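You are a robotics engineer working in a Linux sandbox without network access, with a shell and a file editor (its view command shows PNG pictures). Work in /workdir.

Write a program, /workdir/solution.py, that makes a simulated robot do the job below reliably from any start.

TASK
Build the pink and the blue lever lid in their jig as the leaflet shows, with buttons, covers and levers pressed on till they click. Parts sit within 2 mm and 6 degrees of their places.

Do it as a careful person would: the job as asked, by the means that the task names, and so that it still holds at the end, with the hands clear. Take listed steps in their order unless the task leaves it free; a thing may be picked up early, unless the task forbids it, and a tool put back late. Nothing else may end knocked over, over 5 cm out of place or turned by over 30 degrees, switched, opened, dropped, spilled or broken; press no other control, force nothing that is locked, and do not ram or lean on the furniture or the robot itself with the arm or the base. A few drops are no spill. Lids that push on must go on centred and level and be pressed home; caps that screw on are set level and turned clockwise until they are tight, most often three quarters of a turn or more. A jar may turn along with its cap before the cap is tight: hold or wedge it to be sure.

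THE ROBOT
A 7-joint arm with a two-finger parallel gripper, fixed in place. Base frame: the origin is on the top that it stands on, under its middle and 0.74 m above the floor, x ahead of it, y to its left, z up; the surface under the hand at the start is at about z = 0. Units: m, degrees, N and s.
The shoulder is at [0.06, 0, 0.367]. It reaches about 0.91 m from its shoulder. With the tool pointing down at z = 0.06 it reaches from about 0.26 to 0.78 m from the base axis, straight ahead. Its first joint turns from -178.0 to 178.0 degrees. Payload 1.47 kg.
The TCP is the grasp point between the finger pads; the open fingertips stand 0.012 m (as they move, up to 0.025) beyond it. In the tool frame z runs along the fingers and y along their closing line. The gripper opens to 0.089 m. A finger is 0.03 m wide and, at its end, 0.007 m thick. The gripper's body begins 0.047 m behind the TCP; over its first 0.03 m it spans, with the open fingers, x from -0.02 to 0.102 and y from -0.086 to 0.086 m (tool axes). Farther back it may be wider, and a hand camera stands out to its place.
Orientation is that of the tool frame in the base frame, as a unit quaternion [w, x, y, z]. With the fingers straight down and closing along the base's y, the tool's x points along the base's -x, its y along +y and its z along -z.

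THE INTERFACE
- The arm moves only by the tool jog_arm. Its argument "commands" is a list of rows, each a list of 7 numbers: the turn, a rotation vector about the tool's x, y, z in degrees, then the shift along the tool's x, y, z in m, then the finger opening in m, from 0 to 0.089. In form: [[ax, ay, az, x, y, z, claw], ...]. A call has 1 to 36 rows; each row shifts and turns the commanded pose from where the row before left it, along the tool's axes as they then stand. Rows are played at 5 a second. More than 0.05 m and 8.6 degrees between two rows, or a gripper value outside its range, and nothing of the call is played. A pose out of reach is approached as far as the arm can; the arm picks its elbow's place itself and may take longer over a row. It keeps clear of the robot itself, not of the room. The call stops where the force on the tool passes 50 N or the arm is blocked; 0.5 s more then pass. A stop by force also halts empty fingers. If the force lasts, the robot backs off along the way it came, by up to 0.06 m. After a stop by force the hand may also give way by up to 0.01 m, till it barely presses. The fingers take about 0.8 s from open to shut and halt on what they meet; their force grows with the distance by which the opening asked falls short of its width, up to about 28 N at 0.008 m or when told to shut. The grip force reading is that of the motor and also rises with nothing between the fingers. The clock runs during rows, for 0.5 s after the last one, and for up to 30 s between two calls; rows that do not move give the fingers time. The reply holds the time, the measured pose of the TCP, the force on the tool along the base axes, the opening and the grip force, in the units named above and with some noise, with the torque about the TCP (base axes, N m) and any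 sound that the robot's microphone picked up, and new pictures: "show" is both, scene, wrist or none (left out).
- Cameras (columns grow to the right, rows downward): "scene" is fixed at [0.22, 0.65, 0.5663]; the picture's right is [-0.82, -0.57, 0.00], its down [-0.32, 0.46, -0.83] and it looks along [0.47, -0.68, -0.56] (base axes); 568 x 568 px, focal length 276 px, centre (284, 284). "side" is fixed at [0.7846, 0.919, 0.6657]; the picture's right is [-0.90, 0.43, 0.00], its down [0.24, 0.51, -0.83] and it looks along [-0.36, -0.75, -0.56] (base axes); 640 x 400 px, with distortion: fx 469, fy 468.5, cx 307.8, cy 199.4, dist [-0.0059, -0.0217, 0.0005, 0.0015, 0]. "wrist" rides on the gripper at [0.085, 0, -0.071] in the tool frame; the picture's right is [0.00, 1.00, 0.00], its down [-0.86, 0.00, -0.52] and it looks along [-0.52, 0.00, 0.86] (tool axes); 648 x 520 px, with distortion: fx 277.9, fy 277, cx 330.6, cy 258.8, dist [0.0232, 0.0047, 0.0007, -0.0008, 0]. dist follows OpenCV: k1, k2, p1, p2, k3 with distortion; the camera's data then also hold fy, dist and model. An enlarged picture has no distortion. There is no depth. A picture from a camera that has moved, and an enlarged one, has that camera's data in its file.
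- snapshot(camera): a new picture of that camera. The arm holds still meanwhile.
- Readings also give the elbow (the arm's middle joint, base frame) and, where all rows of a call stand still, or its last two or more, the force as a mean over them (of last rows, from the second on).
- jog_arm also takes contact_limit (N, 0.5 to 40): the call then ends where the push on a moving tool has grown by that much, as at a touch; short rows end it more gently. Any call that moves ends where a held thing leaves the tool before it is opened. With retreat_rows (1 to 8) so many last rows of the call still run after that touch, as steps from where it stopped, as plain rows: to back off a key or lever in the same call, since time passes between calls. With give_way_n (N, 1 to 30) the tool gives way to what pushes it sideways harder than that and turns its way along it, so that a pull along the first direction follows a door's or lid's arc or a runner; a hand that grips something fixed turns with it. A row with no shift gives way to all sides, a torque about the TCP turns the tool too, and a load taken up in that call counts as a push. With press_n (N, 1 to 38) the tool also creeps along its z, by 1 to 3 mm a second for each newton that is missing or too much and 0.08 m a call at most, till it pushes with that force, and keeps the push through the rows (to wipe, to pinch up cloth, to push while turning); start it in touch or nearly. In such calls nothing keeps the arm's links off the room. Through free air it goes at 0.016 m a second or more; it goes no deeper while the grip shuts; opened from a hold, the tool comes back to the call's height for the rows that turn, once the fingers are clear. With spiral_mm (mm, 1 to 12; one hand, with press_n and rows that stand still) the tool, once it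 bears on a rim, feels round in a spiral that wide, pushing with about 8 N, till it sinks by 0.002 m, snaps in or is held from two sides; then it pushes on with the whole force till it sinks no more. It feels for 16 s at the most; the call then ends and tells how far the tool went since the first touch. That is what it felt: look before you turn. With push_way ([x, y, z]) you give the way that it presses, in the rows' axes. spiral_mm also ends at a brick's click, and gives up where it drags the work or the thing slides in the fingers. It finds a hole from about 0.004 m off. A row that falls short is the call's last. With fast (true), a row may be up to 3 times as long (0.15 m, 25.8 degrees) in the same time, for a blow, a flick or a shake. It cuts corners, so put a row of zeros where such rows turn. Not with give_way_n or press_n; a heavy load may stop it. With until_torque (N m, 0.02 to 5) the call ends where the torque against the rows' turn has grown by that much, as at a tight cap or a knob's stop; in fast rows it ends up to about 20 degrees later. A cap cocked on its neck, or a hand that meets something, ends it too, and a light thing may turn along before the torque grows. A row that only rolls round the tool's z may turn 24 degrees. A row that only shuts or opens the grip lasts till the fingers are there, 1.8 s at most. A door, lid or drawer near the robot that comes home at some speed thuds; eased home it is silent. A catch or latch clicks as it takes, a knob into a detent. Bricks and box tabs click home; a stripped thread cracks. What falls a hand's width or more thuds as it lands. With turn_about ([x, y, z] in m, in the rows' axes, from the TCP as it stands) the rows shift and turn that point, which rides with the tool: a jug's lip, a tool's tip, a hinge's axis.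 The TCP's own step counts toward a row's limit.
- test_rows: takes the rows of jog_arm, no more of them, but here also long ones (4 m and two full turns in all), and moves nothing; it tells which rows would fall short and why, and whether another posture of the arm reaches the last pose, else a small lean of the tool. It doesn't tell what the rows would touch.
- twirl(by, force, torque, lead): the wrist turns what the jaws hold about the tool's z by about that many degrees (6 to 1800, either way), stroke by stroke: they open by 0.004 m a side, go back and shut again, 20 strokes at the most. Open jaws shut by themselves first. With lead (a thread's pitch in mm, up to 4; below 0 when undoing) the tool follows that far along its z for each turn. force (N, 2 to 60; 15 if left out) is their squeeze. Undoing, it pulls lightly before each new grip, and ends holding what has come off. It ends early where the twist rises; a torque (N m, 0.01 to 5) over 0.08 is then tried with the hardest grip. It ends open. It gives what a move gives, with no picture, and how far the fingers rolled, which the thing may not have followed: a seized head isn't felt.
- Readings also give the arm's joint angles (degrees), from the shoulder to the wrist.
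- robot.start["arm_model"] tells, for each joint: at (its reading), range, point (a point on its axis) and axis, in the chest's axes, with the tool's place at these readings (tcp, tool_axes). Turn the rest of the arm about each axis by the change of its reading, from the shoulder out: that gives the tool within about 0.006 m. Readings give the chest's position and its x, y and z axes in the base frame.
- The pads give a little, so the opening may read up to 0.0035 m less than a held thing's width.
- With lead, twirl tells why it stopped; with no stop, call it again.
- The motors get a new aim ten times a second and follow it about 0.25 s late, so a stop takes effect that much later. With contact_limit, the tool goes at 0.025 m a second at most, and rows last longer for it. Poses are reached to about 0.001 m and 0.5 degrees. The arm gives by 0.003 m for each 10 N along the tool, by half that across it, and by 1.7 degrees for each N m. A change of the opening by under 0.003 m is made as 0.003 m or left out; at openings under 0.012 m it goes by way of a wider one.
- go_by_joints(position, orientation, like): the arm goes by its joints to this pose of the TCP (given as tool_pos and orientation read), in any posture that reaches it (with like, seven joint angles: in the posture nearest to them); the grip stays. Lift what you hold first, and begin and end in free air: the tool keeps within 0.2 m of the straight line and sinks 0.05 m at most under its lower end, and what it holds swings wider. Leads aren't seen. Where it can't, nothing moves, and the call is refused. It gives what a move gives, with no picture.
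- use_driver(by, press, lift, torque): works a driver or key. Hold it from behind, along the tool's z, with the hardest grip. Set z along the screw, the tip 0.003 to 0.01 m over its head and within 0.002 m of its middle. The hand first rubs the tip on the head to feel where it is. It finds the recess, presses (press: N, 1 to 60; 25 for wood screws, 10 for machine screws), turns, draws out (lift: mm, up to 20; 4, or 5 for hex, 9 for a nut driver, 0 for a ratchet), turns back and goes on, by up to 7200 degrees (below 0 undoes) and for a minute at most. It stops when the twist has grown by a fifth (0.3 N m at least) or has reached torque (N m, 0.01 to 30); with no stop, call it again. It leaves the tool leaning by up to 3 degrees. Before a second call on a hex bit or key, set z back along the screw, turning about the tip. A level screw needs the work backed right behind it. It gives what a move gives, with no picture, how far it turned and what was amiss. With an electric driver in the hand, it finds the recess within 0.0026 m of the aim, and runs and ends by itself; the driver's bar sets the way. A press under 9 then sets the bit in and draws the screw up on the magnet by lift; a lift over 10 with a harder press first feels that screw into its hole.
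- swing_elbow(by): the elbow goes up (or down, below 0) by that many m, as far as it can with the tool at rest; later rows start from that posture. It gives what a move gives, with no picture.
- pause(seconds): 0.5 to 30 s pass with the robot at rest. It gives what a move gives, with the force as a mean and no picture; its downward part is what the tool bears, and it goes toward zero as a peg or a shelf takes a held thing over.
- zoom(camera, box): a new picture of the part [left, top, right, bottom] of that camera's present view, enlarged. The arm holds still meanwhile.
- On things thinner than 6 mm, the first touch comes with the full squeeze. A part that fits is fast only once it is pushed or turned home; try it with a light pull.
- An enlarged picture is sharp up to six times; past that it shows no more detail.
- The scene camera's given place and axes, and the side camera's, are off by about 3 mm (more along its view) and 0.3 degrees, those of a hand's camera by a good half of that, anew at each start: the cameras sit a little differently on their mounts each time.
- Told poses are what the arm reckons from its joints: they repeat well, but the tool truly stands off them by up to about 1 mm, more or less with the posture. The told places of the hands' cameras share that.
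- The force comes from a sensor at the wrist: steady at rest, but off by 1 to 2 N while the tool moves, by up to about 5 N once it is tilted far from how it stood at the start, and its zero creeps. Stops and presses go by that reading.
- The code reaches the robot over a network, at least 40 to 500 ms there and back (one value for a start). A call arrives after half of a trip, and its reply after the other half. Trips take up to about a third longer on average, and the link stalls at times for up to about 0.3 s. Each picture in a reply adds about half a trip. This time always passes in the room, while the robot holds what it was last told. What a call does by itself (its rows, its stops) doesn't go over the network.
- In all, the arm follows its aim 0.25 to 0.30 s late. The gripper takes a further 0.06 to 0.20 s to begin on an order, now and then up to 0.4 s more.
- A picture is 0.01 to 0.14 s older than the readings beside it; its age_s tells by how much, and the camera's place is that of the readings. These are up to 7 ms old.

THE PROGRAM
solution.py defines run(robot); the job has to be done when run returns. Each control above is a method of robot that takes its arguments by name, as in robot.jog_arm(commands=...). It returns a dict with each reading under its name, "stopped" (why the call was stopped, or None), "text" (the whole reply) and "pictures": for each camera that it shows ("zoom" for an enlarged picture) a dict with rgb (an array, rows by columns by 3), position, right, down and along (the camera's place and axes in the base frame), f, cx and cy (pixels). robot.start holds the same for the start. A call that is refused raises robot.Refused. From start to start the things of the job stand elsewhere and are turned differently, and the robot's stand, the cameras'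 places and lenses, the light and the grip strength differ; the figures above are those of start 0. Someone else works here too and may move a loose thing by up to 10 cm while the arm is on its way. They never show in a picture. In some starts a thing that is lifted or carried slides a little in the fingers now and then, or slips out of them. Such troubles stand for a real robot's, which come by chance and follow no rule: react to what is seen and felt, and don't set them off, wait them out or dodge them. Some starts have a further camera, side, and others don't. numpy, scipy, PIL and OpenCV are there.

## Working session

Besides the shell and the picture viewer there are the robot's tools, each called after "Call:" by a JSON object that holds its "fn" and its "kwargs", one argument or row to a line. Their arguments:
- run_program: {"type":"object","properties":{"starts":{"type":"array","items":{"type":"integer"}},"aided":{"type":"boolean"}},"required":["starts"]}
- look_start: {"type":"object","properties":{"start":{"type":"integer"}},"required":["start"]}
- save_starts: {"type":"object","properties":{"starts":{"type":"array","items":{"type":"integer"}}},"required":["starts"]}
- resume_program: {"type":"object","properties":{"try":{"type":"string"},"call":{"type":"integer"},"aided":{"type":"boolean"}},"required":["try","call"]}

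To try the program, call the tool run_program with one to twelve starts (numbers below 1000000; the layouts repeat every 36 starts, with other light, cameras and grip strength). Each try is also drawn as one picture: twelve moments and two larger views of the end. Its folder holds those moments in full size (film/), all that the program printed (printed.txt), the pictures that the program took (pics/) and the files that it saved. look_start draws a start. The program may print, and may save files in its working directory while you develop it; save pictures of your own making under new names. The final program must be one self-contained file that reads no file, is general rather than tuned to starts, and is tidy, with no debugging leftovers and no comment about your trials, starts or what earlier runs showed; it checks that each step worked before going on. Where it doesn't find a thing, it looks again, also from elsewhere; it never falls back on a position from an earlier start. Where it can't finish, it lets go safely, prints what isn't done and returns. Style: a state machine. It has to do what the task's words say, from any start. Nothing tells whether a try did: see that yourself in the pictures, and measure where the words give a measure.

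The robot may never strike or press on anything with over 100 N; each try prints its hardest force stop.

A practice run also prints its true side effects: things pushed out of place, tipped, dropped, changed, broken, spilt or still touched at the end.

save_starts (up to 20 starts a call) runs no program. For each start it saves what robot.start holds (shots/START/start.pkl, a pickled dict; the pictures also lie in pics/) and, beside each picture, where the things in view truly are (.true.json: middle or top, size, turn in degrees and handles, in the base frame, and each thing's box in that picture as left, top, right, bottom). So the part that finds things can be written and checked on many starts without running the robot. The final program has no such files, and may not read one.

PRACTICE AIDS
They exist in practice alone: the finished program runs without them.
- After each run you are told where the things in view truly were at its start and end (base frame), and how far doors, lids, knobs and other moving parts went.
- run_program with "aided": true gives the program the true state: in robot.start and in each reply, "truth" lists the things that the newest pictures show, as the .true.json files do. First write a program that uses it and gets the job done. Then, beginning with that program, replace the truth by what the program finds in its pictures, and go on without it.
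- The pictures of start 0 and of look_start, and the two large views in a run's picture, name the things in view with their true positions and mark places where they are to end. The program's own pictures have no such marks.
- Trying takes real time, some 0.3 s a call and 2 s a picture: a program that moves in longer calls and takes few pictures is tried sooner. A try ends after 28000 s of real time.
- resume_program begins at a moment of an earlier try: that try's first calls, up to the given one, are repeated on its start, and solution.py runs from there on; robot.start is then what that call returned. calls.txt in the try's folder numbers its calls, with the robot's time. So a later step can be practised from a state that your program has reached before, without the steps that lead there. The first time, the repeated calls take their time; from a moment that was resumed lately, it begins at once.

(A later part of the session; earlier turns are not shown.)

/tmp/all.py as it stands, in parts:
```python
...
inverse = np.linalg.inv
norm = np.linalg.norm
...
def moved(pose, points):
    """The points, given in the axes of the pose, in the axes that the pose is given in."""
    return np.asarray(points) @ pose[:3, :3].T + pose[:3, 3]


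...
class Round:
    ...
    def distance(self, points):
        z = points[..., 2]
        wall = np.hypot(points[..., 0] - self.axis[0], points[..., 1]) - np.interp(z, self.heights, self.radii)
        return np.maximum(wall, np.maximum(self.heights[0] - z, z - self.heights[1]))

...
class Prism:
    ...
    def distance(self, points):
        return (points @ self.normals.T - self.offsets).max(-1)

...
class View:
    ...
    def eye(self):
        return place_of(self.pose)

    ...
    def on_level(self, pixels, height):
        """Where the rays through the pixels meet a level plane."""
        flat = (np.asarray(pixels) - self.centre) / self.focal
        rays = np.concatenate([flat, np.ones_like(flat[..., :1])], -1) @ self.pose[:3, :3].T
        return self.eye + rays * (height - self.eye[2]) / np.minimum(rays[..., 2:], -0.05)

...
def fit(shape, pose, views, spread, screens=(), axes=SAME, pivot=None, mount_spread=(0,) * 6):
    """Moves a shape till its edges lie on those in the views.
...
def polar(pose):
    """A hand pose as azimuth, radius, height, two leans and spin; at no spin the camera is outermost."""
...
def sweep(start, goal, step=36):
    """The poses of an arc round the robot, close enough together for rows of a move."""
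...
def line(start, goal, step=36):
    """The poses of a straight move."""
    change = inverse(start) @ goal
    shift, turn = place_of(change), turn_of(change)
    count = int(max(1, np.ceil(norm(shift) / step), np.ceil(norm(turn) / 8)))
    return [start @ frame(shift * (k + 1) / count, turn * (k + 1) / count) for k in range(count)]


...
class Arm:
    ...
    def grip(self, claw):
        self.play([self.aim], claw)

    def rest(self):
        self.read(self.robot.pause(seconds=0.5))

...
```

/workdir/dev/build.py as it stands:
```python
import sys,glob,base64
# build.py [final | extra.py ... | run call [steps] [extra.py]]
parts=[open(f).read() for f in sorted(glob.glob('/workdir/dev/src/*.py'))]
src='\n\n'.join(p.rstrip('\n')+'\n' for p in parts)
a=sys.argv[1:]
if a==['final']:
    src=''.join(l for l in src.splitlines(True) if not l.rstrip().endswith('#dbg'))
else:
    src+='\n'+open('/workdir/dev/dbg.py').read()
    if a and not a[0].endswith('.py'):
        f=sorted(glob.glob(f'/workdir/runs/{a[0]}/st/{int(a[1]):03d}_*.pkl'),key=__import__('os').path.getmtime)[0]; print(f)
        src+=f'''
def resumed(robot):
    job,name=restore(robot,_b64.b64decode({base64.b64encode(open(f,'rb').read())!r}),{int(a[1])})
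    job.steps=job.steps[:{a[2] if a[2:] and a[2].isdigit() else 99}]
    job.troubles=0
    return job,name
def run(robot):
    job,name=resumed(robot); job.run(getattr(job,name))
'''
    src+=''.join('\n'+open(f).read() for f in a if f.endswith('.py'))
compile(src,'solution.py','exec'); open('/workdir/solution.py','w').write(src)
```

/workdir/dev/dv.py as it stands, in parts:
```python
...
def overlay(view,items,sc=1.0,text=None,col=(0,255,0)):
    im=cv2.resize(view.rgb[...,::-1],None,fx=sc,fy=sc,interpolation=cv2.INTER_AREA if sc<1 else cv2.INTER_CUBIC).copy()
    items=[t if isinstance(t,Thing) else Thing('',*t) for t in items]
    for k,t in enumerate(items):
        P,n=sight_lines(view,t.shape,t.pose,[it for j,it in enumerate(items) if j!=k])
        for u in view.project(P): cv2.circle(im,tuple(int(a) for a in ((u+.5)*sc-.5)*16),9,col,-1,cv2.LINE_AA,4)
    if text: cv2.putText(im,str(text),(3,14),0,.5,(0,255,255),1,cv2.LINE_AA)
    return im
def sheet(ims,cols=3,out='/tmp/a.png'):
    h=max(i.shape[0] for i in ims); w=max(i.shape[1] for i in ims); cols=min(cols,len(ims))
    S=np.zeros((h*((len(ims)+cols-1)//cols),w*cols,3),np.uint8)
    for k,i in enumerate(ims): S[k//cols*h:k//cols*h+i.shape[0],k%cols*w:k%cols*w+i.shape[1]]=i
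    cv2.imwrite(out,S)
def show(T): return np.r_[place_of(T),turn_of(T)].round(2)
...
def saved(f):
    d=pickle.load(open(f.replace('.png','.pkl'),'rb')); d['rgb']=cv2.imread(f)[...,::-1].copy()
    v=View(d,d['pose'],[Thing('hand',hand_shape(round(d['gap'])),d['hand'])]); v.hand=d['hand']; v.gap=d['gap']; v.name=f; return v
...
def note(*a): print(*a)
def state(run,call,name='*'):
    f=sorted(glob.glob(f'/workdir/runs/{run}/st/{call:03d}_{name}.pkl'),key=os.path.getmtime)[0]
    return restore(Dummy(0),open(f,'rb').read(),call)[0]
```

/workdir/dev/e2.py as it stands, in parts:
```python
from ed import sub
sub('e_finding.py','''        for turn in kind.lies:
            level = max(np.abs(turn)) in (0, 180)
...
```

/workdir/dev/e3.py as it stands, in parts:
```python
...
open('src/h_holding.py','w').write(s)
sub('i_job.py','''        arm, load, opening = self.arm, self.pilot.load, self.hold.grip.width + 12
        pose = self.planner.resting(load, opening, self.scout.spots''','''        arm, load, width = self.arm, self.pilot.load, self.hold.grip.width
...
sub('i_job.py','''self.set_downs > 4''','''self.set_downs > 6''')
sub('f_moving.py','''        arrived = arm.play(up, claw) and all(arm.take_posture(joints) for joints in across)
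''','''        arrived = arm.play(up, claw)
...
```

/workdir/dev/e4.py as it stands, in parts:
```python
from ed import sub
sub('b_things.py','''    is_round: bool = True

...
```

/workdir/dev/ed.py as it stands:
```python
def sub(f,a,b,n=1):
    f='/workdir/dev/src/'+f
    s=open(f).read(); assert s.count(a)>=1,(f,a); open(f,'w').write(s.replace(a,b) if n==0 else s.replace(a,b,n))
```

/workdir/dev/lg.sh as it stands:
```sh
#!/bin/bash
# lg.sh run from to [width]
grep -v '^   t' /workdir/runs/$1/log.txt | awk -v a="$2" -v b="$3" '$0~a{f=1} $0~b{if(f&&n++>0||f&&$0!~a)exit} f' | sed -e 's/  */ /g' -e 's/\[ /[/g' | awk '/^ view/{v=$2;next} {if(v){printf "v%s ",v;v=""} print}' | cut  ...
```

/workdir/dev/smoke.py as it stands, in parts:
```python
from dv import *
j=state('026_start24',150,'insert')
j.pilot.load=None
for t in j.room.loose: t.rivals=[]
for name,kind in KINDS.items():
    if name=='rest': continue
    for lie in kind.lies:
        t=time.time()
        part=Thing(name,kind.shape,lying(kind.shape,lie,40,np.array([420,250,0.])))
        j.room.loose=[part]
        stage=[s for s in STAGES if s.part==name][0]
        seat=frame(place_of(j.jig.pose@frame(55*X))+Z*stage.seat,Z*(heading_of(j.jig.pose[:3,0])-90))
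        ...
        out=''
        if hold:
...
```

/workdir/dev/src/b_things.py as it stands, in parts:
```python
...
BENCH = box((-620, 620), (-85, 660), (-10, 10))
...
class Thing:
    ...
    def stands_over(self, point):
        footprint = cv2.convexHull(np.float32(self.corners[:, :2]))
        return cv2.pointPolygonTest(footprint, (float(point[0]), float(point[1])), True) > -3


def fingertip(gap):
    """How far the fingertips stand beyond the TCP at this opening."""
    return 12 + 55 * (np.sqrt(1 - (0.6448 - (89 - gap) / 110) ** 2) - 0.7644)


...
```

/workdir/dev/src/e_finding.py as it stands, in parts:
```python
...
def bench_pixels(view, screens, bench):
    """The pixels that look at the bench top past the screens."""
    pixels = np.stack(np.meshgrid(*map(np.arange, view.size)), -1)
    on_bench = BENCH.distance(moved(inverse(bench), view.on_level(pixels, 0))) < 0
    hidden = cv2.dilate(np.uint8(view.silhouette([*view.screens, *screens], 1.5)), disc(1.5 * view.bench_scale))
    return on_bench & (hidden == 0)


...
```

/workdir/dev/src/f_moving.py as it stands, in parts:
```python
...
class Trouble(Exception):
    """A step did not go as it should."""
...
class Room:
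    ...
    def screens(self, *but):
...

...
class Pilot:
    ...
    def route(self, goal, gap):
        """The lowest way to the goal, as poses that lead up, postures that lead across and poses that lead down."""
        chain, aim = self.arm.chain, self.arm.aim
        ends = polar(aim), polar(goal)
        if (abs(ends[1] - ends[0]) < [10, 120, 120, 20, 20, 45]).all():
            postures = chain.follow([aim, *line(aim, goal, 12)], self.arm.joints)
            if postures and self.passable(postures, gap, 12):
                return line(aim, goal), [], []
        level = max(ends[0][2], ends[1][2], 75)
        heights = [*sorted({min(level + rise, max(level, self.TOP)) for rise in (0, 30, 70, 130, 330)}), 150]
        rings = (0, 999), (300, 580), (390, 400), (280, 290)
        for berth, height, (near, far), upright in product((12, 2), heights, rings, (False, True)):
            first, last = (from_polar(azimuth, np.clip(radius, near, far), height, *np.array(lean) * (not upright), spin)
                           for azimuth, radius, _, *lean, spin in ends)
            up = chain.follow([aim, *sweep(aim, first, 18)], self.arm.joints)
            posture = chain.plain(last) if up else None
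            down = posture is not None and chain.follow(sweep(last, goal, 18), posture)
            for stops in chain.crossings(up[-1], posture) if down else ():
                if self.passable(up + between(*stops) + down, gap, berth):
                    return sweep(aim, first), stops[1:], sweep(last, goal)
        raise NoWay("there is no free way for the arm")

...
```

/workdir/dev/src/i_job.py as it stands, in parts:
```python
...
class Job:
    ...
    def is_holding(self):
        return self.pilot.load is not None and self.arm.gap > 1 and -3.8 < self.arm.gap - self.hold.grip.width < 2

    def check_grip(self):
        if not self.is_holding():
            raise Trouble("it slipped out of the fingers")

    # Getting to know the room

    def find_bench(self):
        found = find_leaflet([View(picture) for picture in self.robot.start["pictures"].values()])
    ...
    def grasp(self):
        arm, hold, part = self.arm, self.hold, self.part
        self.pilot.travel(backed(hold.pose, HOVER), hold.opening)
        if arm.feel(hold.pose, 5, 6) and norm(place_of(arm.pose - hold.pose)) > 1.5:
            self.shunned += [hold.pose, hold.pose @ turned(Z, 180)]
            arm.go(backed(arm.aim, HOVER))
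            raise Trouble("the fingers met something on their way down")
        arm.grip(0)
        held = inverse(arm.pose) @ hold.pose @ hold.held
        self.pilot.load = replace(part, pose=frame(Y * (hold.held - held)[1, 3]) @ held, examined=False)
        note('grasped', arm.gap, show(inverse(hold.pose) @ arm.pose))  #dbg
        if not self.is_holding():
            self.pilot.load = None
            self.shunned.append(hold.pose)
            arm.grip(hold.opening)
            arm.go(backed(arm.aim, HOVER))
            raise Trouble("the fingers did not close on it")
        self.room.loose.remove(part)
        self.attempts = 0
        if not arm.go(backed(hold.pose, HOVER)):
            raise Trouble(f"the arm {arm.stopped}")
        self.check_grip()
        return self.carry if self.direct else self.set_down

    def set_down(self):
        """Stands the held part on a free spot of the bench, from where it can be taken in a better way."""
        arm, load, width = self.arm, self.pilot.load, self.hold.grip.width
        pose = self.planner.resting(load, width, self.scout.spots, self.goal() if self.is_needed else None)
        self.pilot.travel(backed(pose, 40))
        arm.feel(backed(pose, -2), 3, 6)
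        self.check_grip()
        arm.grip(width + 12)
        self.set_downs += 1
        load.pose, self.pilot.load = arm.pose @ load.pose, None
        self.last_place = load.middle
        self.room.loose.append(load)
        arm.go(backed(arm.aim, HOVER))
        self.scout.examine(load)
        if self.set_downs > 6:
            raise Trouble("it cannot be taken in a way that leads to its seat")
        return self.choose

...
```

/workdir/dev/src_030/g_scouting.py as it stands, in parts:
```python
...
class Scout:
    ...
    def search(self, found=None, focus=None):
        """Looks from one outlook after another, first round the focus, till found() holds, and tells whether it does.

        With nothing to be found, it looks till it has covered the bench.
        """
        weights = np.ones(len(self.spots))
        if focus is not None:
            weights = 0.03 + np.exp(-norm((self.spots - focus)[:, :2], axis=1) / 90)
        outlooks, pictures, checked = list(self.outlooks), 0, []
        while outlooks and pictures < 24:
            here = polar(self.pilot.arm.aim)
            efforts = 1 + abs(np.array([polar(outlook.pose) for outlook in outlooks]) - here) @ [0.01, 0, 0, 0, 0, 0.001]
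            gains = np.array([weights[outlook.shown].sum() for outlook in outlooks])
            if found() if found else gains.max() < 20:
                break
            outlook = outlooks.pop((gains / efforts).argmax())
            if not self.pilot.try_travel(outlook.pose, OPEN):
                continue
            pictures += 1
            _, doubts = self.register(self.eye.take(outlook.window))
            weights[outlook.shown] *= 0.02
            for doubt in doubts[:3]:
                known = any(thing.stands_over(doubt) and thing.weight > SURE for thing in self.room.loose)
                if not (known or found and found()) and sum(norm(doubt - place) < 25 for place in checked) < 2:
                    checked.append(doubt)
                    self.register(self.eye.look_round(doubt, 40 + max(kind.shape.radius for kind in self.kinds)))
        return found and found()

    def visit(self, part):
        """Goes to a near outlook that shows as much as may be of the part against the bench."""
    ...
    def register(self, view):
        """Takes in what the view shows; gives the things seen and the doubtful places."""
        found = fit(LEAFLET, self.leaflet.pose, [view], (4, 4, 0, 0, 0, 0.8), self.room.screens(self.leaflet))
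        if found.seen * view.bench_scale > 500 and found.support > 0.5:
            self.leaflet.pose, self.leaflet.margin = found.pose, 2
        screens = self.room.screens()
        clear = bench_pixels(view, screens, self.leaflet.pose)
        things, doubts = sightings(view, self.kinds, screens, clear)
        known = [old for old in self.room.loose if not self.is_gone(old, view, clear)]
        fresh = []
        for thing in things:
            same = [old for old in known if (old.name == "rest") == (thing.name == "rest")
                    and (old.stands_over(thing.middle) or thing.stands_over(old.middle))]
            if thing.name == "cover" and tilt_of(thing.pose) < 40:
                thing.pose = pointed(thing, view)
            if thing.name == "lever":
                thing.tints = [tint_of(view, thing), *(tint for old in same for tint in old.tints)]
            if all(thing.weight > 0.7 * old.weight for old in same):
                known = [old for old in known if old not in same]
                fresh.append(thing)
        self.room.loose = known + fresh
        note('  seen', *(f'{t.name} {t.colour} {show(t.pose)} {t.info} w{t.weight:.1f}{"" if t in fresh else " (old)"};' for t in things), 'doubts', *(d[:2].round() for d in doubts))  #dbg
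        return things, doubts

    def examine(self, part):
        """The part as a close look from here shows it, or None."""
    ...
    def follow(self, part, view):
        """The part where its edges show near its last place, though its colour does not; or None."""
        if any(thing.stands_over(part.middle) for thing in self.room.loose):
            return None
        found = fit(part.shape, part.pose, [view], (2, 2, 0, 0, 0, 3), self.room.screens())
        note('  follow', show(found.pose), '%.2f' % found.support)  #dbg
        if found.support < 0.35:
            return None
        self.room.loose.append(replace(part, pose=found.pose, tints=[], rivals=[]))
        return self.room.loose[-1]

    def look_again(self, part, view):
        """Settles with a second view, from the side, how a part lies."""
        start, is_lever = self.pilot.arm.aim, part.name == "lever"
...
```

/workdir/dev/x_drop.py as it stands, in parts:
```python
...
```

```bash
cd /workdir/dev; ./lg.sh 031_start3 'STATE choose valve blue' 'STATE give_up' 175 | head -52
```

```text
STATE choose valve blue 118 s call 103
v21  seen stopper pink [564.7 40.3 0. 0. 0. 0. ] (2689, 0.99, 1.0, 0.57) w1.7; seal orange [523.4 196.2 0. 0. 0. 0. ] (828, 0.98, 1.0, 0.63) w1.3; spring wire [624.3 141.6 0. 
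v22  seen stopper pink [564.6 40.2 0. 0. 0. 0. ] (2676, 0.99, 1.0, 0.53) w2.2; doubts [505. -100.]
v23  seen cover pink [558.1 309.8 -0. 0. 0. -76.4] (3113, 0.79, 1.0, 0.58) w1.7; seal orange [522.6 195.6 0. 0. 0. 0. ] (1084, 0.96, 1.0, 0.71) w1.9; doubts
v24  seen stopper blue [374.6 -122.7 0. 0. 0. 0. ] (1948, 0.78, 1.0, 0.55) w1.5 (old); seal orange [438.7 -168.3 0. 0. 0. 0. ] (952, 0.98, 1.0, 0.63) w1.6; valve pale [505.5 -
plan valve [505.5 -100.3 0. 0. 0. 0. ] [-12.7 456.6 48.7 -0. 0. -77.3] open 21 cost 0.0 True
STATE approach valve blue 136 s call 116
v25  seen valve pale [504.2 -101.2 0. 0. 0. 0. ] (926, 0.94, 1.0, 0.62) w4.0; doubts [438. -169.]
plan valve [504.2 -101.2 0. 0. 0. 0. ] [-12.8 455.6 48.7 -0. 0. -77.2] open 21 cost 0.0 True
STATE grasp valve blue 142 s call 121
grasped 6.8 [0.4 -0.1 0.6 0.1 -0.1 0.1]
STATE carry valve blue 146 s call 125
DROP move [480.1 -68.7 107.8]
TROUBLE dropped on purpose
STATE recover valve blue 147 s call 127
STATE choose valve blue 148 s call 128
v26  seen stopper blue [374.4 -122.4 0. 0. 0. 0. ] (1974, 0.75, 1.0, 0.5) w1.7 (old); stopper pink [564.3 40.7 0. 0. 0. 0. ] (2346, 0.94, 1.0, 0.61) w1.4 (old); seal orange [4
plan valve [514.7 -104.9 17.7 40.2 102.2 -29.2] [-13.1 467.9 38.5 0. -0. 150.2] open 49 cost 66.1 False
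STATE approach valve blue 153 s call 132
v27  seen valve pale [514.2 -105.4 17.7 40. 102.3 -29.1] (950, 0.98, 0.96, 0.7) w3.5; doubts
plan valve [514.2 -105.4 17.7 40. 102.3 -29.1] [-13.2 467.6 38.5 0. -0. 150.4] open 49 cost 63.5 False
STATE grasp valve blue 159 s call 137
grasped 31.3 [0.1 0.3 -0. 0. 0.1 0.1]
STATE set_down valve blue 164 s call 140
 way Turnover(lean=np.int64(0), roll=0, tilt=np.int64(108), cost=np.float64(29.160177995696927))
TROUBLE it slipped out of the fingers
STATE recover valve blue 171 s call 145
STATE choose valve blue 172 s call 146
v28  seen cover blue [382.8 -251.1 -0. -0. -0. -108.7] (3691, 0.97, 1.0, 0.61) w1.4; stopper blue [375.2 -123.3 0. 0. 0. 0. ] (2537, 0.99, 1.0, 0.55) w1.6 (old); stopper pink 
plan valve [537.2 -85.4 17.7 118.1 49. -85.8] [-14.3 462.8 29.4 43. -25.5 59.4] open 14 cost 24.2 False
STATE approach valve blue 180 s call 150
v29  seen valve pale [535.5 -86.5 17.7 117.8 49.4 -85.6] (475, 0.74, 1.0, 0.55) w4.0; doubts
plan valve [535.5 -86.5 17.7 117.8 49.4 -85.6] [-14.5 461.7 29.4 43.3 -25. 60. ] open 14 cost 24.3 False
STATE grasp valve blue 186 s call 155
grasped 6.8 [0.1 -0. 0.2 0.1 -0.1 -0.1]
STATE set_down valve blue 190 s call 159
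 way Turnover(lean=np.int64(-45), roll=0, tilt=np.int64(0), cost=np.float64(2.720767206299502))
v30  seen valve pale [469. -353.5 0. 0. 0. 0. ] (383, 0.75, 0.74, 0.3) w1.7; stopper blue [675.8 269.6 0. 0. 0. 0. ] (258, 0.52, 0.92, 0.47) w1.4; doubts [578. 81.] [501. -116
STATE choose valve blue 213 s call 174
plan valve [469. -353.5 0. 0. 0. 0. ] [-40.8 540.6 48.7 0. 0. -139.2] open 21 cost 1.8 True
STATE approach valve blue 213 s call 174
v31  seen valve pale [464.9 -358.3 -0. 0. 0. 0. ] (949, 0.96, 1.0, 0.62) w4.0; doubts
plan valve [464.9 -358.3 -0. 0. 0. 0. ] [-41.5 540.6 48.7 0. 0. -118.5] open 21 cost 0.2 True
v32  seen valve pale [465. -358.3 0. 0. 0. 0. ] (941, 0.96, 1.0, 0.56) w4.0; doubts
plan valve [465. -358.3 0. 0. 0. 0. ] [-41.5 540.8 48.7 0. 0. -118.5] open 21 cost 0.1 True
STATE grasp valve blue 221 s call 181
grasped 6.8 [0.3 0.3 0.2 -0.1 -0.1 0.1]
STATE carry valve blue 225 s call 184
TROUBLE the arm stopped in row 3: the held thing left the tool; the commanded pose is now the measured one
STATE recover valve blue 235 s call 194
STATE choose valve blue 236 s call 195
v33  seen stopper blue [374.5 -122.5 0. 0. 0. 0. ] (2514, 0.97, 1.0, 0.53) w1.8 (old); seal orange [438.6 -168. 0. 0. 0. 0. ] (1123, 0.97, 1.0, 0.67) w1.9; valve pale [480.4 -
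```

```bash
cd /workdir/dev; ./lg.sh 031_start3 'STATE choose valve blue' 'STATE give_up' 330 | sed -n '52,66p'; grep -n "STATE carry valve blue 225" -A12 ../runs/031_start3/log.txt | cut -c1-140; grep -n "STATE carry valve pink 103" -A9 ../runs/031_start28/log.txt | cut -c1-120; ./lg.sh 031_start28 'STATE choose valve pink' 'STATE give_up' 200 | sed -n '63,70p'; cat > t38.py <<'E'
from dv import *
ims=[]
for f in ('031_start28/v027','031_start28/v028','031_start28/v032','031_start3/v029','031_start3/v030','031_start3/v034'):
    v=saved(f'/workdir/runs/{f}.png'); ims.append(overlay(v,[],0.7,f))
sheet(ims,3)
E
python3 t38.py
```

```text
v33  seen stopper blue [374.5 -122.5 0. 0. 0. 0. ] (2514, 0.97, 1.0, 0.53) w1.8 (old); seal orange [438.6 -168. 0. 0. 0. 0. ] (1123, 0.97, 1.0, 0.67) w1.9; valve pale [480.4 -77.9 17.7 121.7 44.3 -88.4] (560, 0.95, 1.0, 0.63) w1.7; spring wire [279. 44.3 0. -0. -0. -150. ] (183, 0.91, 1.0, 0.45) w1.4; doubts [564. 40.]
plan valve [480.4 -77.9 17.7 121.7 44.3 -88.4] [-14.2 406.7 30.8 22.7 -16.4 -125.7] open 21 cost 30.7 False
STATE approach valve blue 242 s call 199
v34  seen lever pale [481.6 -82.4 9.6 -86.5 -32.5 30.6] (230, 0.55, 1.0, 0.22) w4.0; doubts [393. -110.] [437. -169.] [494. -56.] [490. -84.]
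TROUBLE it is no longer where it was
STATE recover valve blue 249 s call 204
STATE choose valve blue 250 s call 205
v35  seen stopper blue [374.8 -122.7 0. 0. 0. 0. ] (1944, 0.73, 1.0, 0.51) w1.7 (old); stopper pink [564.4 40.4 0. 0. 0. 0. ] (2345, 0.94, 1.0, 0.62) w1.4 (old); seal orange [438.9 -167.9 0. 0. 0. 0. ] (1077, 0.97, 1.0, 0.73) w1.9; valve pale [481.2 -77.2 17.7 121.7 44.3 -88.4] (615, 0.98, 1.0, 0.57) w1.7 (old); spring wire [278
v36  seen cover blue [382.2 -251. -0. -0. -0. -109.3] (2770, 0.78, 1.0, 0.63) w1.5; rest black [295.9 -280.8 0. 0. 0. 134.6] (1616, 0.91, 1.0, 0.45) w1.8; lever pale [343.3 -346.3 1.7 0.8 0.4 150.7] (1295, 0.99, 1.0, 0.81) w1.9; stopper blue [375. -122.3 0. 0. 0. 0. ] (1661, 0.68, 1.0, 0.6) w1.3 (old); seal orange [439.3 -168. 0
v37  seen cover pink [558.3 309.5 -0. 0. 0. -76. ] (3273, 0.91, 1.0, 0.62) w1.4; seal orange [522.7 195.3 0. 0. 0. 0. ] (923, 0.98, 1.0, 0.71) w1.6; spring wire [623. 140.8 0. 0. 0. 90. ] (148, 0.76, 1.0, 0.4) w1.8; doubts [564. 40.] [701. 146.]
v38  seen cover pink [558.1 309.5 -0. 0. 0. -76.3] (3471, 0.95, 1.0, 0.71) w1.3; rest black [719.4 144.4 0. 0. 0. 134.8] (1455, 0.85, 1.0, 0.4) w1.6; lever pale [734.1 211.2 1.2 -2.6 -5.2 -2.6] (1161, 0.98, 1.0, 0.73) w1.7; seal orange [522.2 195.2 0. 0. 0. 0. ] (751, 0.98, 1.0, 0.6) w1.2; stopper pink [562. 38.4 24. 0. 180. 0. 
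v39  seen doubts [522. 195.] [557. 311.]
v40  seen rest black [294.8 -281. 0. 0. 0. 134.9] (1046, 0.75, 1.0, 0.59) w1.3; lever pale [344.7 -346. 1.4 5.7 -2.2 150.4] (917, 0.89, 1.0, 0.59) w1.2 (old); button red [342.2 -414.1 0. 0. 0. 0. ] (216, 0.92, 1.0, 0.72) w1.3; doubts [381. -250.]
REFUSED [-83.9 -42. 0. 172.5 0.1 49.5 -0.1]
v41  seen doubts [274. -272.]
278:STATE carry valve blue 225 s call 184
279-   t300.9 [ -41.6  400.5  108.9    0.2    0.  -118.5] J [-45.  13.   3. 144.  -2.  23. 120.] F [0.1 0.1 0.1] g6.8   
280-   t301.8 [ -39.8  400.   108.7    0.1    0.1 -118.5] J [-44.  13.   4. 144.  -2.  23. 120.] F [-0.1  0.   0. ] g6.8   
281-   t303.0 [ -34.4  398.6  108.6    0.2    0.2 -117.7] J [-38.  13.   3. 144.  -1.  23. 118.] F [ 0.   0.  -0.1] g6.8   
282-   t303.9 [ -29.   397.2  108.3    0.2    0.2 -117.1] J [-34.  13.   5. 144.  -2.  23. 119.] F [-0.1  0.   0. ] g6.8   
283-   t305.0 [ -23.6  396.7  109.4    0.     0.2 -116.2] J [-24.  13.   1. 144.  -0.  23. 116.] F [0.5 0.  0.5] g6.8   
284-   t305.9 [ -18.   394.5  109.1    0.2    0.1 -115.5] J [-21.  12.   3. 145.  -1.  23. 116.] F [ 0.   0.  -0.1] g6.8   
285-   t307.1 [ -12.5  393.3  108.9    0.3    0.1 -115. ] J [-18.  12.   5. 145.  -2.  23. 116.] F [-0.1  0.1  0. ] g6.8   
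286-   t308.1 [  -7.   391.7  108.6    0.1   -0.1 -114.4] J [ -7.  12.  -0. 145.   0.  22. 114.] F [ 0.1  0.2 -0.1] g6.8   
287-   t309.2 [  -1.7  390.2  109.5    0.2   -0.1 -113.6] J [ -4.  12.   2. 146.  -0.  22. 114.] F [-0.1 -0.1 -0.1] g6.8   
288-   t310.5 [  -1.6  308.2   90.9    0.3   -0.2 -113.7] J [ -3.   5.   2. 162.   0.  13. 113.] F [0.2 0.1 0.1] g0.0  stopped in row 3: the
289-TROUBLE the arm stopped in row 3: the held thing left the tool; the commanded pose is now the measured one
290-STATE recover valve blue 235 s call 194
121:STATE carry valve pink 103 s call 81
122-   t132.8 [ 24.4 572.  110.3   0.1  -0.1  95.1] J [ 23.  37.   2. 104.  -1.  40. -94.] F [-0.1  0.1  0.1] g6.9   
123-   t133.7 [ 23.2 542.4 112.1  -0.1  -0.1  95.4] J [ 22.  32.   1. 111.  -1.  36. -94.] F [-0.2 -0.3 -0.1] g6.9   
124-   t134.7 [ 21.9 510.6 112.7  -0.1  -0.1  96.2] J [ 21.  27.   1. 119.  -1.  33. -95.] F [ 0.  -0.1 -0.1] g6.9   
125-   t135.6 [ 20.7 477.3 113.2  -0.1  -0.1  96.6] J [ 20.  23.   1. 127.  -1.  30. -96.] F [0.1 0.2 0.2] g6.9   
126-   t136.5 [ 19.5 442.2 113.3  -0.2  -0.1  97.3] J [ 18.  18.   1. 135.  -1.  27. -96.] F [0.3 0.2 0.2] g6.9   
127-   t137.5 [ 18.2 403.7 110.7  -0.2   0.   97.6] J [ 17.  13.   1. 143.  -1.  24. -97.] F [0.3 0.  0.2] g6.9   
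128-   t138.4 [ 16.9 365.6 108.2   0.3  -0.   97.8] J [ 16.   9.   1. 151.   0.  20. -98.] F [ 0.1 -0.1  0. ] g6.9   
129-   t139.2 [ 16.9 365.6  90.3   0.2   0.1  97.8] J [ 16.  12.   1. 150.   0.  17. -98.] F [ 0.3 -0.1  0.3] g6.9   
130-STATE line_up valve pink 109 s call 89
plan valve [235.3 -126.6 17.7 116.3 51.2 -84.5] [-44.9 215. 30.8 28. 1.2 -87.5] open 14 cost 50.7 False
STATE approach valve blue 189 s call 149
v32  seen lever pale [230.8 -126. 8. 87.6 33.9 40.5] (201, 0.5, 0.96, 0.27) w3.5; doubts [386. -90.] [301. -190.]
TROUBLE it is no longer where it was
STATE recover valve blue 195 s call 154
STATE choose valve blue 196 s call 155
v33  seen rest black [259.8 -245.6 0. 0. 0. 134.8] (1412, 0.86, 1.0, 0.4) w1.6; stopper blue [374.7 -97.6 0. 0. 0. 0. ] (1701, 0.72, 1.0, 0.62) w1.1 (old); lever pale [301. -189.7 1.3 3.8 -4.5 97.1] (
v34  seen cover blue [453. -21.9 -0. 0. 0. 107.8] (3173, 0.86, 1.0, 0.68) w1.6 (old); stopper blue [373.3 -97.9 0. 0. 0. 0. ] (2553, 0.98, 1.0, 0.55) w1.8; lever pale [502.2 113.1 -0.1 -4.9 -2.4 -125.
```

View /tmp/a.png

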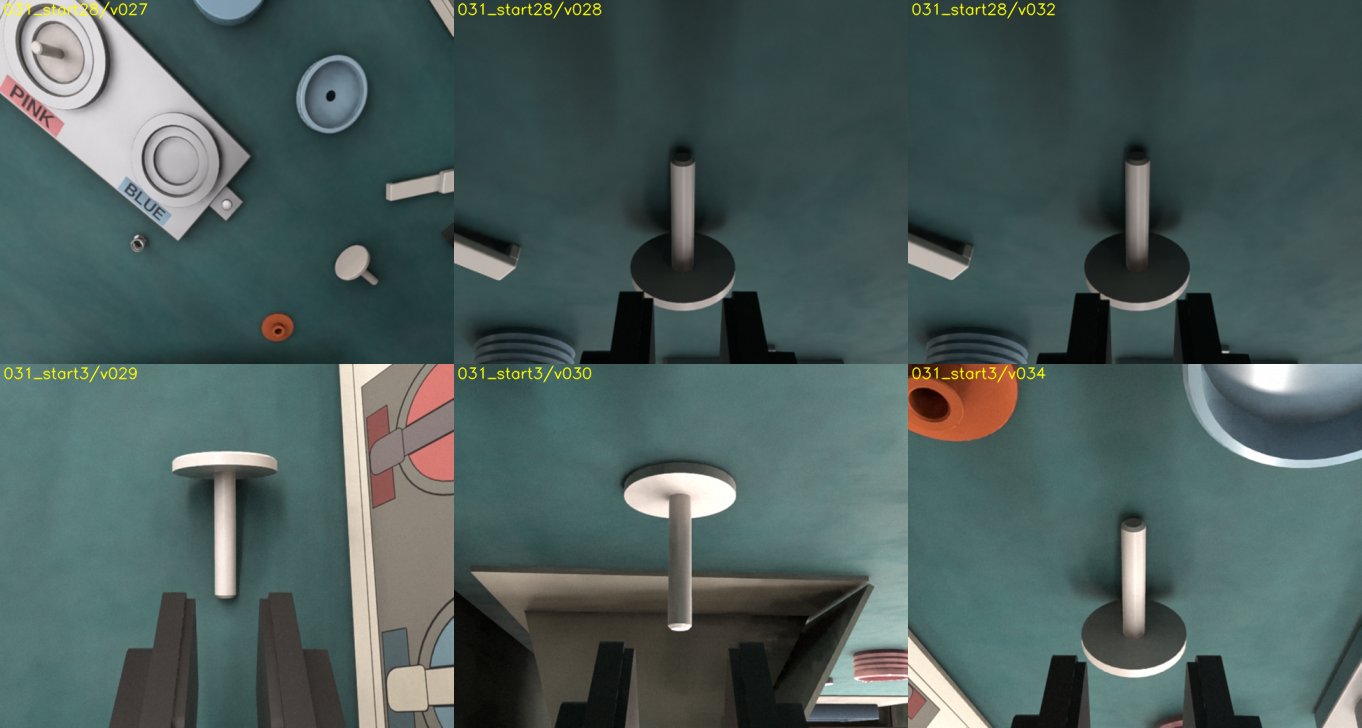

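```bash
cd /workdir/dev; grep -n "STATE set_down valve blue 164" -A14 ../runs/031_start3/log.txt | cut -c1-140 | tail -7; cat > e5.py <<'E'
from ed import sub
sub('g_scouting.py','''        if any(thing.stands_over(part.middle) for thing in self.room.loose):
            return None
        found = fit(part.shape, part.pose, [view], (2, 2, 0, 0, 0, 3), self.room.screens())
        note('  follow', show(found.pose), '%.2f' % found.support)  #dbg
        if found.support < 0.35:
            return None
        self.room.loose.append(replace(part, pose=found.pose, tints=[], rivals=[]))
        return self.room.loose[-1]
''','''        found = fit(part.shape, part.pose, [view], (2, 2, 0, 0, 0, 3), self.room.screens())
        note('  follow', show(found.pose), '%.2f' % found.support)  #dbg
        part = replace(part, pose=found.pose, tints=[], rivals=[])
        mistaken = [thing for thing in self.room.loose if thing.overlaps(part)]
        if found.support < (0.45 if mistaken else 0.35):
            return None
        self.room.loose = [part, *(thing for thing in self.room.loose if thing not in mistaken)]
        return part
''')
sub('g_scouting.py','''            same = [old for old in known if (old.name == "rest") == (thing.name == "rest")
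                    and (old.stands_over(thing.middle) or thing.stands_over(old.middle))]
''','''            same = [old for old in known if old.overlaps(thing)]
''')
sub('b_things.py','''True) > -3
''','''True) > -3

    def overlaps(self, other):
        """Whether two sightings cannot both be true; a part may well lie on a rest."""
        alike = (self.name == "rest") == (other.name == "rest")
        return alike and (self.stands_over(other.middle) or other.stands_over(self.middle))
''')
sub('g_scouting.py','''        outlooks, pictures, checked''','''        for thing in self.room.loose:  # so that what is seen now counts for more
            thing.weight = min(thing.weight, 1)
        outlooks, pictures, checked''')
sub('e_finding.py','''    """The pixels that look at the bench top past the screens."""
    pixels = np.stack(np.meshgrid(*map(np.arange, view.size)), -1)
    on_bench = BENCH.distance(moved(inverse(bench), view.on_level(pixels, 0))) < 0
''','''    """The pixels that look at the bench top past the screens, and not too flatly."""
    places = view.on_level(np.stack(np.meshgrid(*map(np.arange, view.size)), -1), 0)
    on_bench = (BENCH.distance(moved(inverse(bench), places)) < 0) & (norm(places - view.eye, axis=-1) < 3 * view.eye[2])
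''')
sub('i_job.py','''        return self.pilot.load is not None and self.arm.gap > 1 and -3.8 < self.arm.gap - self.hold.grip.width < 2

    def check_grip(self):
        if not self.is_holding():
''','''        return self.pilot.load is not None and self.arm.gap > 1

    def holds_well(self):
        width = self.hold.grip.width
        return self.is_holding() and -max(3.8, width / 6) < self.arm.gap - width < 2

    def check_grip(self):
        if not self.holds_well():
''')
sub('i_job.py','''        if not self.is_holding():
            self.pilot.load = None
            self.shunned''','''        if not self.holds_well():
            self.pilot.load = None
            self.shunned''')
sub('i_job.py','''        self.check_grip()
        arm.grip(width + 12)
''','''        if not self.is_holding():
            raise Trouble("it slipped out of the fingers")
        arm.grip(max(width, arm.gap) + 12)
''')
sub('i_job.py','''        self.scout.examine(load)
''','''        if arm.aim[2, 0] < -0.3:  # the camera is too low for a good look
            self.scout.visit(load)
        self.scout.examine(load)
''')
sub('f_moving.py','''        ends = polar(aim), polar(goal)
''','''        ends, step = (polar(aim), polar(goal)), 20 if self.load else 36
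''')
sub('f_moving.py','return line(aim, goal), [], []','return line(aim, goal, step), [], []')
sub('f_moving.py','return sweep(aim, first), stops[1:], sweep(last, goal)','return sweep(aim, first, step), stops[1:], sweep(last, goal, step)')
E
python3 e5.py; python3 smoke.py | wc -l; cat > t40.py <<'E'
from dv import *
for run,call,n in (('031_start28',132,28),('031_start3',199,34)):
    j=state(run,call,'approach'); v=saved(f'/workdir/runs/{run}/v{n:03d}.png')
    j.eye.look_round=lambda *a: v
    r=j.scout.examine(j.part); print(r and show(r.pose),[t.name for t in j.room.loose])
E
python3 t40.py | cut -c1-200
```

```text
218-STATE recover valve blue 171 s call 145
219-   t231.6 [ -7.8 440.6  46.   -0.    0.2  87.5] J [ -9.  29.   1. 133.  -1.  18. -87.] F [-0.1  0.1  0.4] g29.2   
220-STATE choose valve blue 172 s call 146
221-   t234.0 [ -7.8 439.8 299.6   0.1  -0.2  87.5] J [-10.  -4.   2. 126.   0.  58. -88.] F [-0.2  0.3 -0.3] g88.9   
222-   t236.1 [ -9.  379.7 300.    0.2  -0.2 150.3] J [  -9.  -16.    0.  138.    0.   58. -150.] F [ 0.2  0.3 -0.1] g88.9   
223-   t237.2 [ -8.9 380.1 300.1   0.2  -0.2 150.3] J [  -9.  -16.    0.  138.    0.   58. -150.] F [ 0.1  0.3 -0.1] g88.9   
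224-   view 28
38
  seen lever pale [ 236.9 -131.8    3.6  -80.2  -42.6   32.7] (193, 0.53, 0.9, 0.28) w2.9; doubts [ 303. -189.] [ 349. -114.] [ 252. -103.]
  follow [ 234.6 -128.    17.7  116.5   51.   -84.6] 0.57
[ 234.6 -128.    17.7  116.5   51.   -84.6] ['valve', 'lever', 'cover', 'lever', 'seal', 'cover', 'rest', 'button', 'rest', 'button', 'spring', 'stopper', 'stopper', 'seal', 'spring']
  seen lever pale [481.6 -82.4   9.6 -86.5 -32.5  30.6] (230, 0.55, 1.0, 0.22) w4.0; doubts [ 393. -110.] [ 437. -169.] [494. -56.] [490. -84.]
  follow [479.4 -79.   17.7 121.6  44.4 -88.3] 0.61
[479.4 -79.   17.7 121.6  44.4 -88.3] ['valve', 'stopper', 'lever', 'rest', 'button', 'rest', 'lever', 'button', 'spring', 'stopper', 'cover', 'seal', 'cover', 'stopper', 'seal', 'spring']
```

```bash
cd /workdir/dev; python3 build.py x_drop.py
```

```text
(no output)
```

Call:
{"fn": "run_program", "kwargs": {
  "starts": [28,3]
}}

```text
start 28: the program ran to its end; ended at 471 s after 321 calls; force stops 0; side effects: none; picture: runs/032_start28/film.png
truly, at the start (base frame, m): lid valve middle [0.602, 0.258, 0.023], turned 46.0 degrees; valve seal middle [0.598, 0.144, 0.006], turned 113.0 degrees; lid stopper middle [0.556, 0.201, 0.012], turned -138.0 degrees; valve spring middle [0.674, 0.337, 0.008], turned -130.0 degrees; lid valve middle [0.269, -0.058, 0.023], turned -47.0 degrees; valve seal middle [0.158, -0.06, 0.006], turned -134.0 degrees; lid stopper middle [0.373, -0.098, 0.012], turned -105.0 degrees; valve spring middle [0.262, 0.074, 0.008], turned -44.0 degrees; valve button middle [0.595, 0.419, 0.006], turned 11.0 degrees; lid cover middle [0.441, 0.293, 0.014], turned -171.0 degrees; lid lever middle [0.5, 0.111, 0.005], turned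 -126.0 degrees; valve button middle [0.227, -0.32, 0.006], turned 153.0 degrees; lid cover middle [0.452, -0.02, 0.014], turned 108.0 degrees; lid lever middle [0.3, -0.191, 0.005], turned 98.0 degrees; leaflet middle [0.603, -0.13, 0.133], turned -135.0 degrees
truly, at the end (base frame, m): lid valve middle [0.411, 0.107, 0.035], turned 40.0 degrees; valve seal middle [0.546, 0.107, 0.006], turned 57.0 degrees; lid stopper middle [0.556, 0.201, 0.012], turned -138.0 degrees; valve spring middle [0.674, 0.337, 0.008], turned -130.0 degrees; lid valve middle [0.333, 0.029, 0.035], turned 16.0 degrees; valve seal middle [0.158, -0.06, 0.006], turned -134.0 degrees; lid stopper middle [0.373, -0.098, 0.012], turned -105.0 degrees; valve spring middle [0.262, 0.074, 0.008], turned -44.0 degrees; valve button middle [0.595, 0.419, 0.006], turned 11.0 degrees; lid cover middle [0.441, 0.293, 0.014], turned -171.0 degrees; lid lever middle [0.5, 0.111, 0.005], turned -126.0 degrees; valve button middle [0.227, -0.32, 0.006], turned 153.0 degrees; lid cover middle [0.452, -0.02, 0.014], turned 108.0 degrees; lid lever middle [0.3, -0.191, 0.005], turned 98.0 degrees; leaflet middle [0.603, -0.13, 0.133], turned -135.0 degrees
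valve of the pink lid: dropped on purpose
valve of the blue lid: dropped on purpose
seal of the pink lid: dropped on purpose
seal of the pink lid: the fingers did not close on it
seal of the pink lid: the fingers did not close on it
seal of the pink lid: the fingers did not close on it
seal of the pink lid: the fingers did not close on it
seal of the pink lid: the fingers did not close on it
seal of the pink lid: the fingers did not close on it
Not done: seal of the pink lid, seal of the blue lid, stopper of the pink lid, stopper of the blue lid, spring of the pink lid, spring of the blue lid, button of the pink lid, button of the blue lid, cover of the pink lid, cover of the blue lid, lever of the pink lid, lever of the blue lid

start 3: the program ran to its end; ended at 1326 s after 969 calls; force stops 0; side effects: none; picture: runs/032_start3/film.png
truly, at the start (base frame, m): lid valve middle [0.654, 0.371, 0.023], turned -8.0 degrees; valve seal middle [0.522, 0.195, 0.006], turned 137.0 degrees; lid stopper middle [0.564, 0.04, 0.012], turned 2.0 degrees; valve spring middle [0.622, 0.14, 0.008], turned -156.0 degrees; lid valve middle [0.509, -0.031, 0.023], turned 104.0 degrees; valve seal middle [0.438, -0.169, 0.006], turned 13.0 degrees; lid stopper middle [0.374, -0.123, 0.012], turned -46.0 degrees; valve spring middle [0.279, 0.043, 0.008], turned -74.0 degrees; valve button middle [0.845, 0.064, 0.006], turned 88.0 degrees; lid cover middle [0.558, 0.307, 0.014], turned -76.0 degrees; lid lever middle [0.734, 0.212, 0.005], turned -3.0 degrees; valve button middle [0.341, -0.414, 0.006], turned -177.0 degrees; lid cover middle [0.381, -0.253, 0.014], turned -109.0 degrees; lid lever middle [0.343, -0.347, 0.005], turned 150.0 degrees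; leaflet middle [0.679, -0.141, 0.133], turned -136.0 degrees
truly, at the end (base frame, m): lid valve middle [0.368, -0.006, 0.035], turned -46.0 degrees; valve seal middle [0.445, 0.071, 0.022], turned 123.0 degrees; lid stopper middle [0.446, 0.071, 0.032], turned 4.0 degrees; valve spring middle [0.446, 0.071, 0.041], turned -160.0 degrees; lid valve middle [0.446, 0.071, 0.035], turned 135.0 degrees; valve seal middle [0.368, -0.006, 0.022], turned 38.0 degrees; lid stopper middle [0.368, -0.006, 0.032], turned -22.0 degrees; valve spring middle [0.367, -0.006, 0.041], turned 134.0 degrees; valve button middle [0.368, -0.006, 0.056], turned 63.0 degrees; lid cover middle [0.447, 0.07, 0.052], turned -46.0 degrees; lid lever middle [0.432, 0.085, 0.063], turned -46.0 degrees; valve button middle [0.446, 0.071, 0.056], turned -115.0 degrees; lid cover middle [0.369, -0.007, 0.052], turned -46.0 degrees; lid lever middle [0.354, 0.008, 0.063], turned -46.0 degrees; leaflet middle [0.679, -0.141, 0.133], turned -136.0 degrees
valve of the pink lid: dropped on purpose
valve of the blue lid: dropped on purpose
seal of the pink lid: dropped on purpose
stopper of the pink lid: dropped on purpose
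spring of the pink lid: dropped on purpose
spring of the blue lid: dropped on purpose
button of the pink lid: dropped on purpose
button of the blue lid: dropped on purpose
button of the blue lid: the arm stopped in row 2: the held thing left the tool; the commanded pose is now the measured one
cover of the pink lid: dropped on purpose
lever of the pink lid: dropped on purpose
lever of the blue lid: dropped on purpose
Both lids are built.
```

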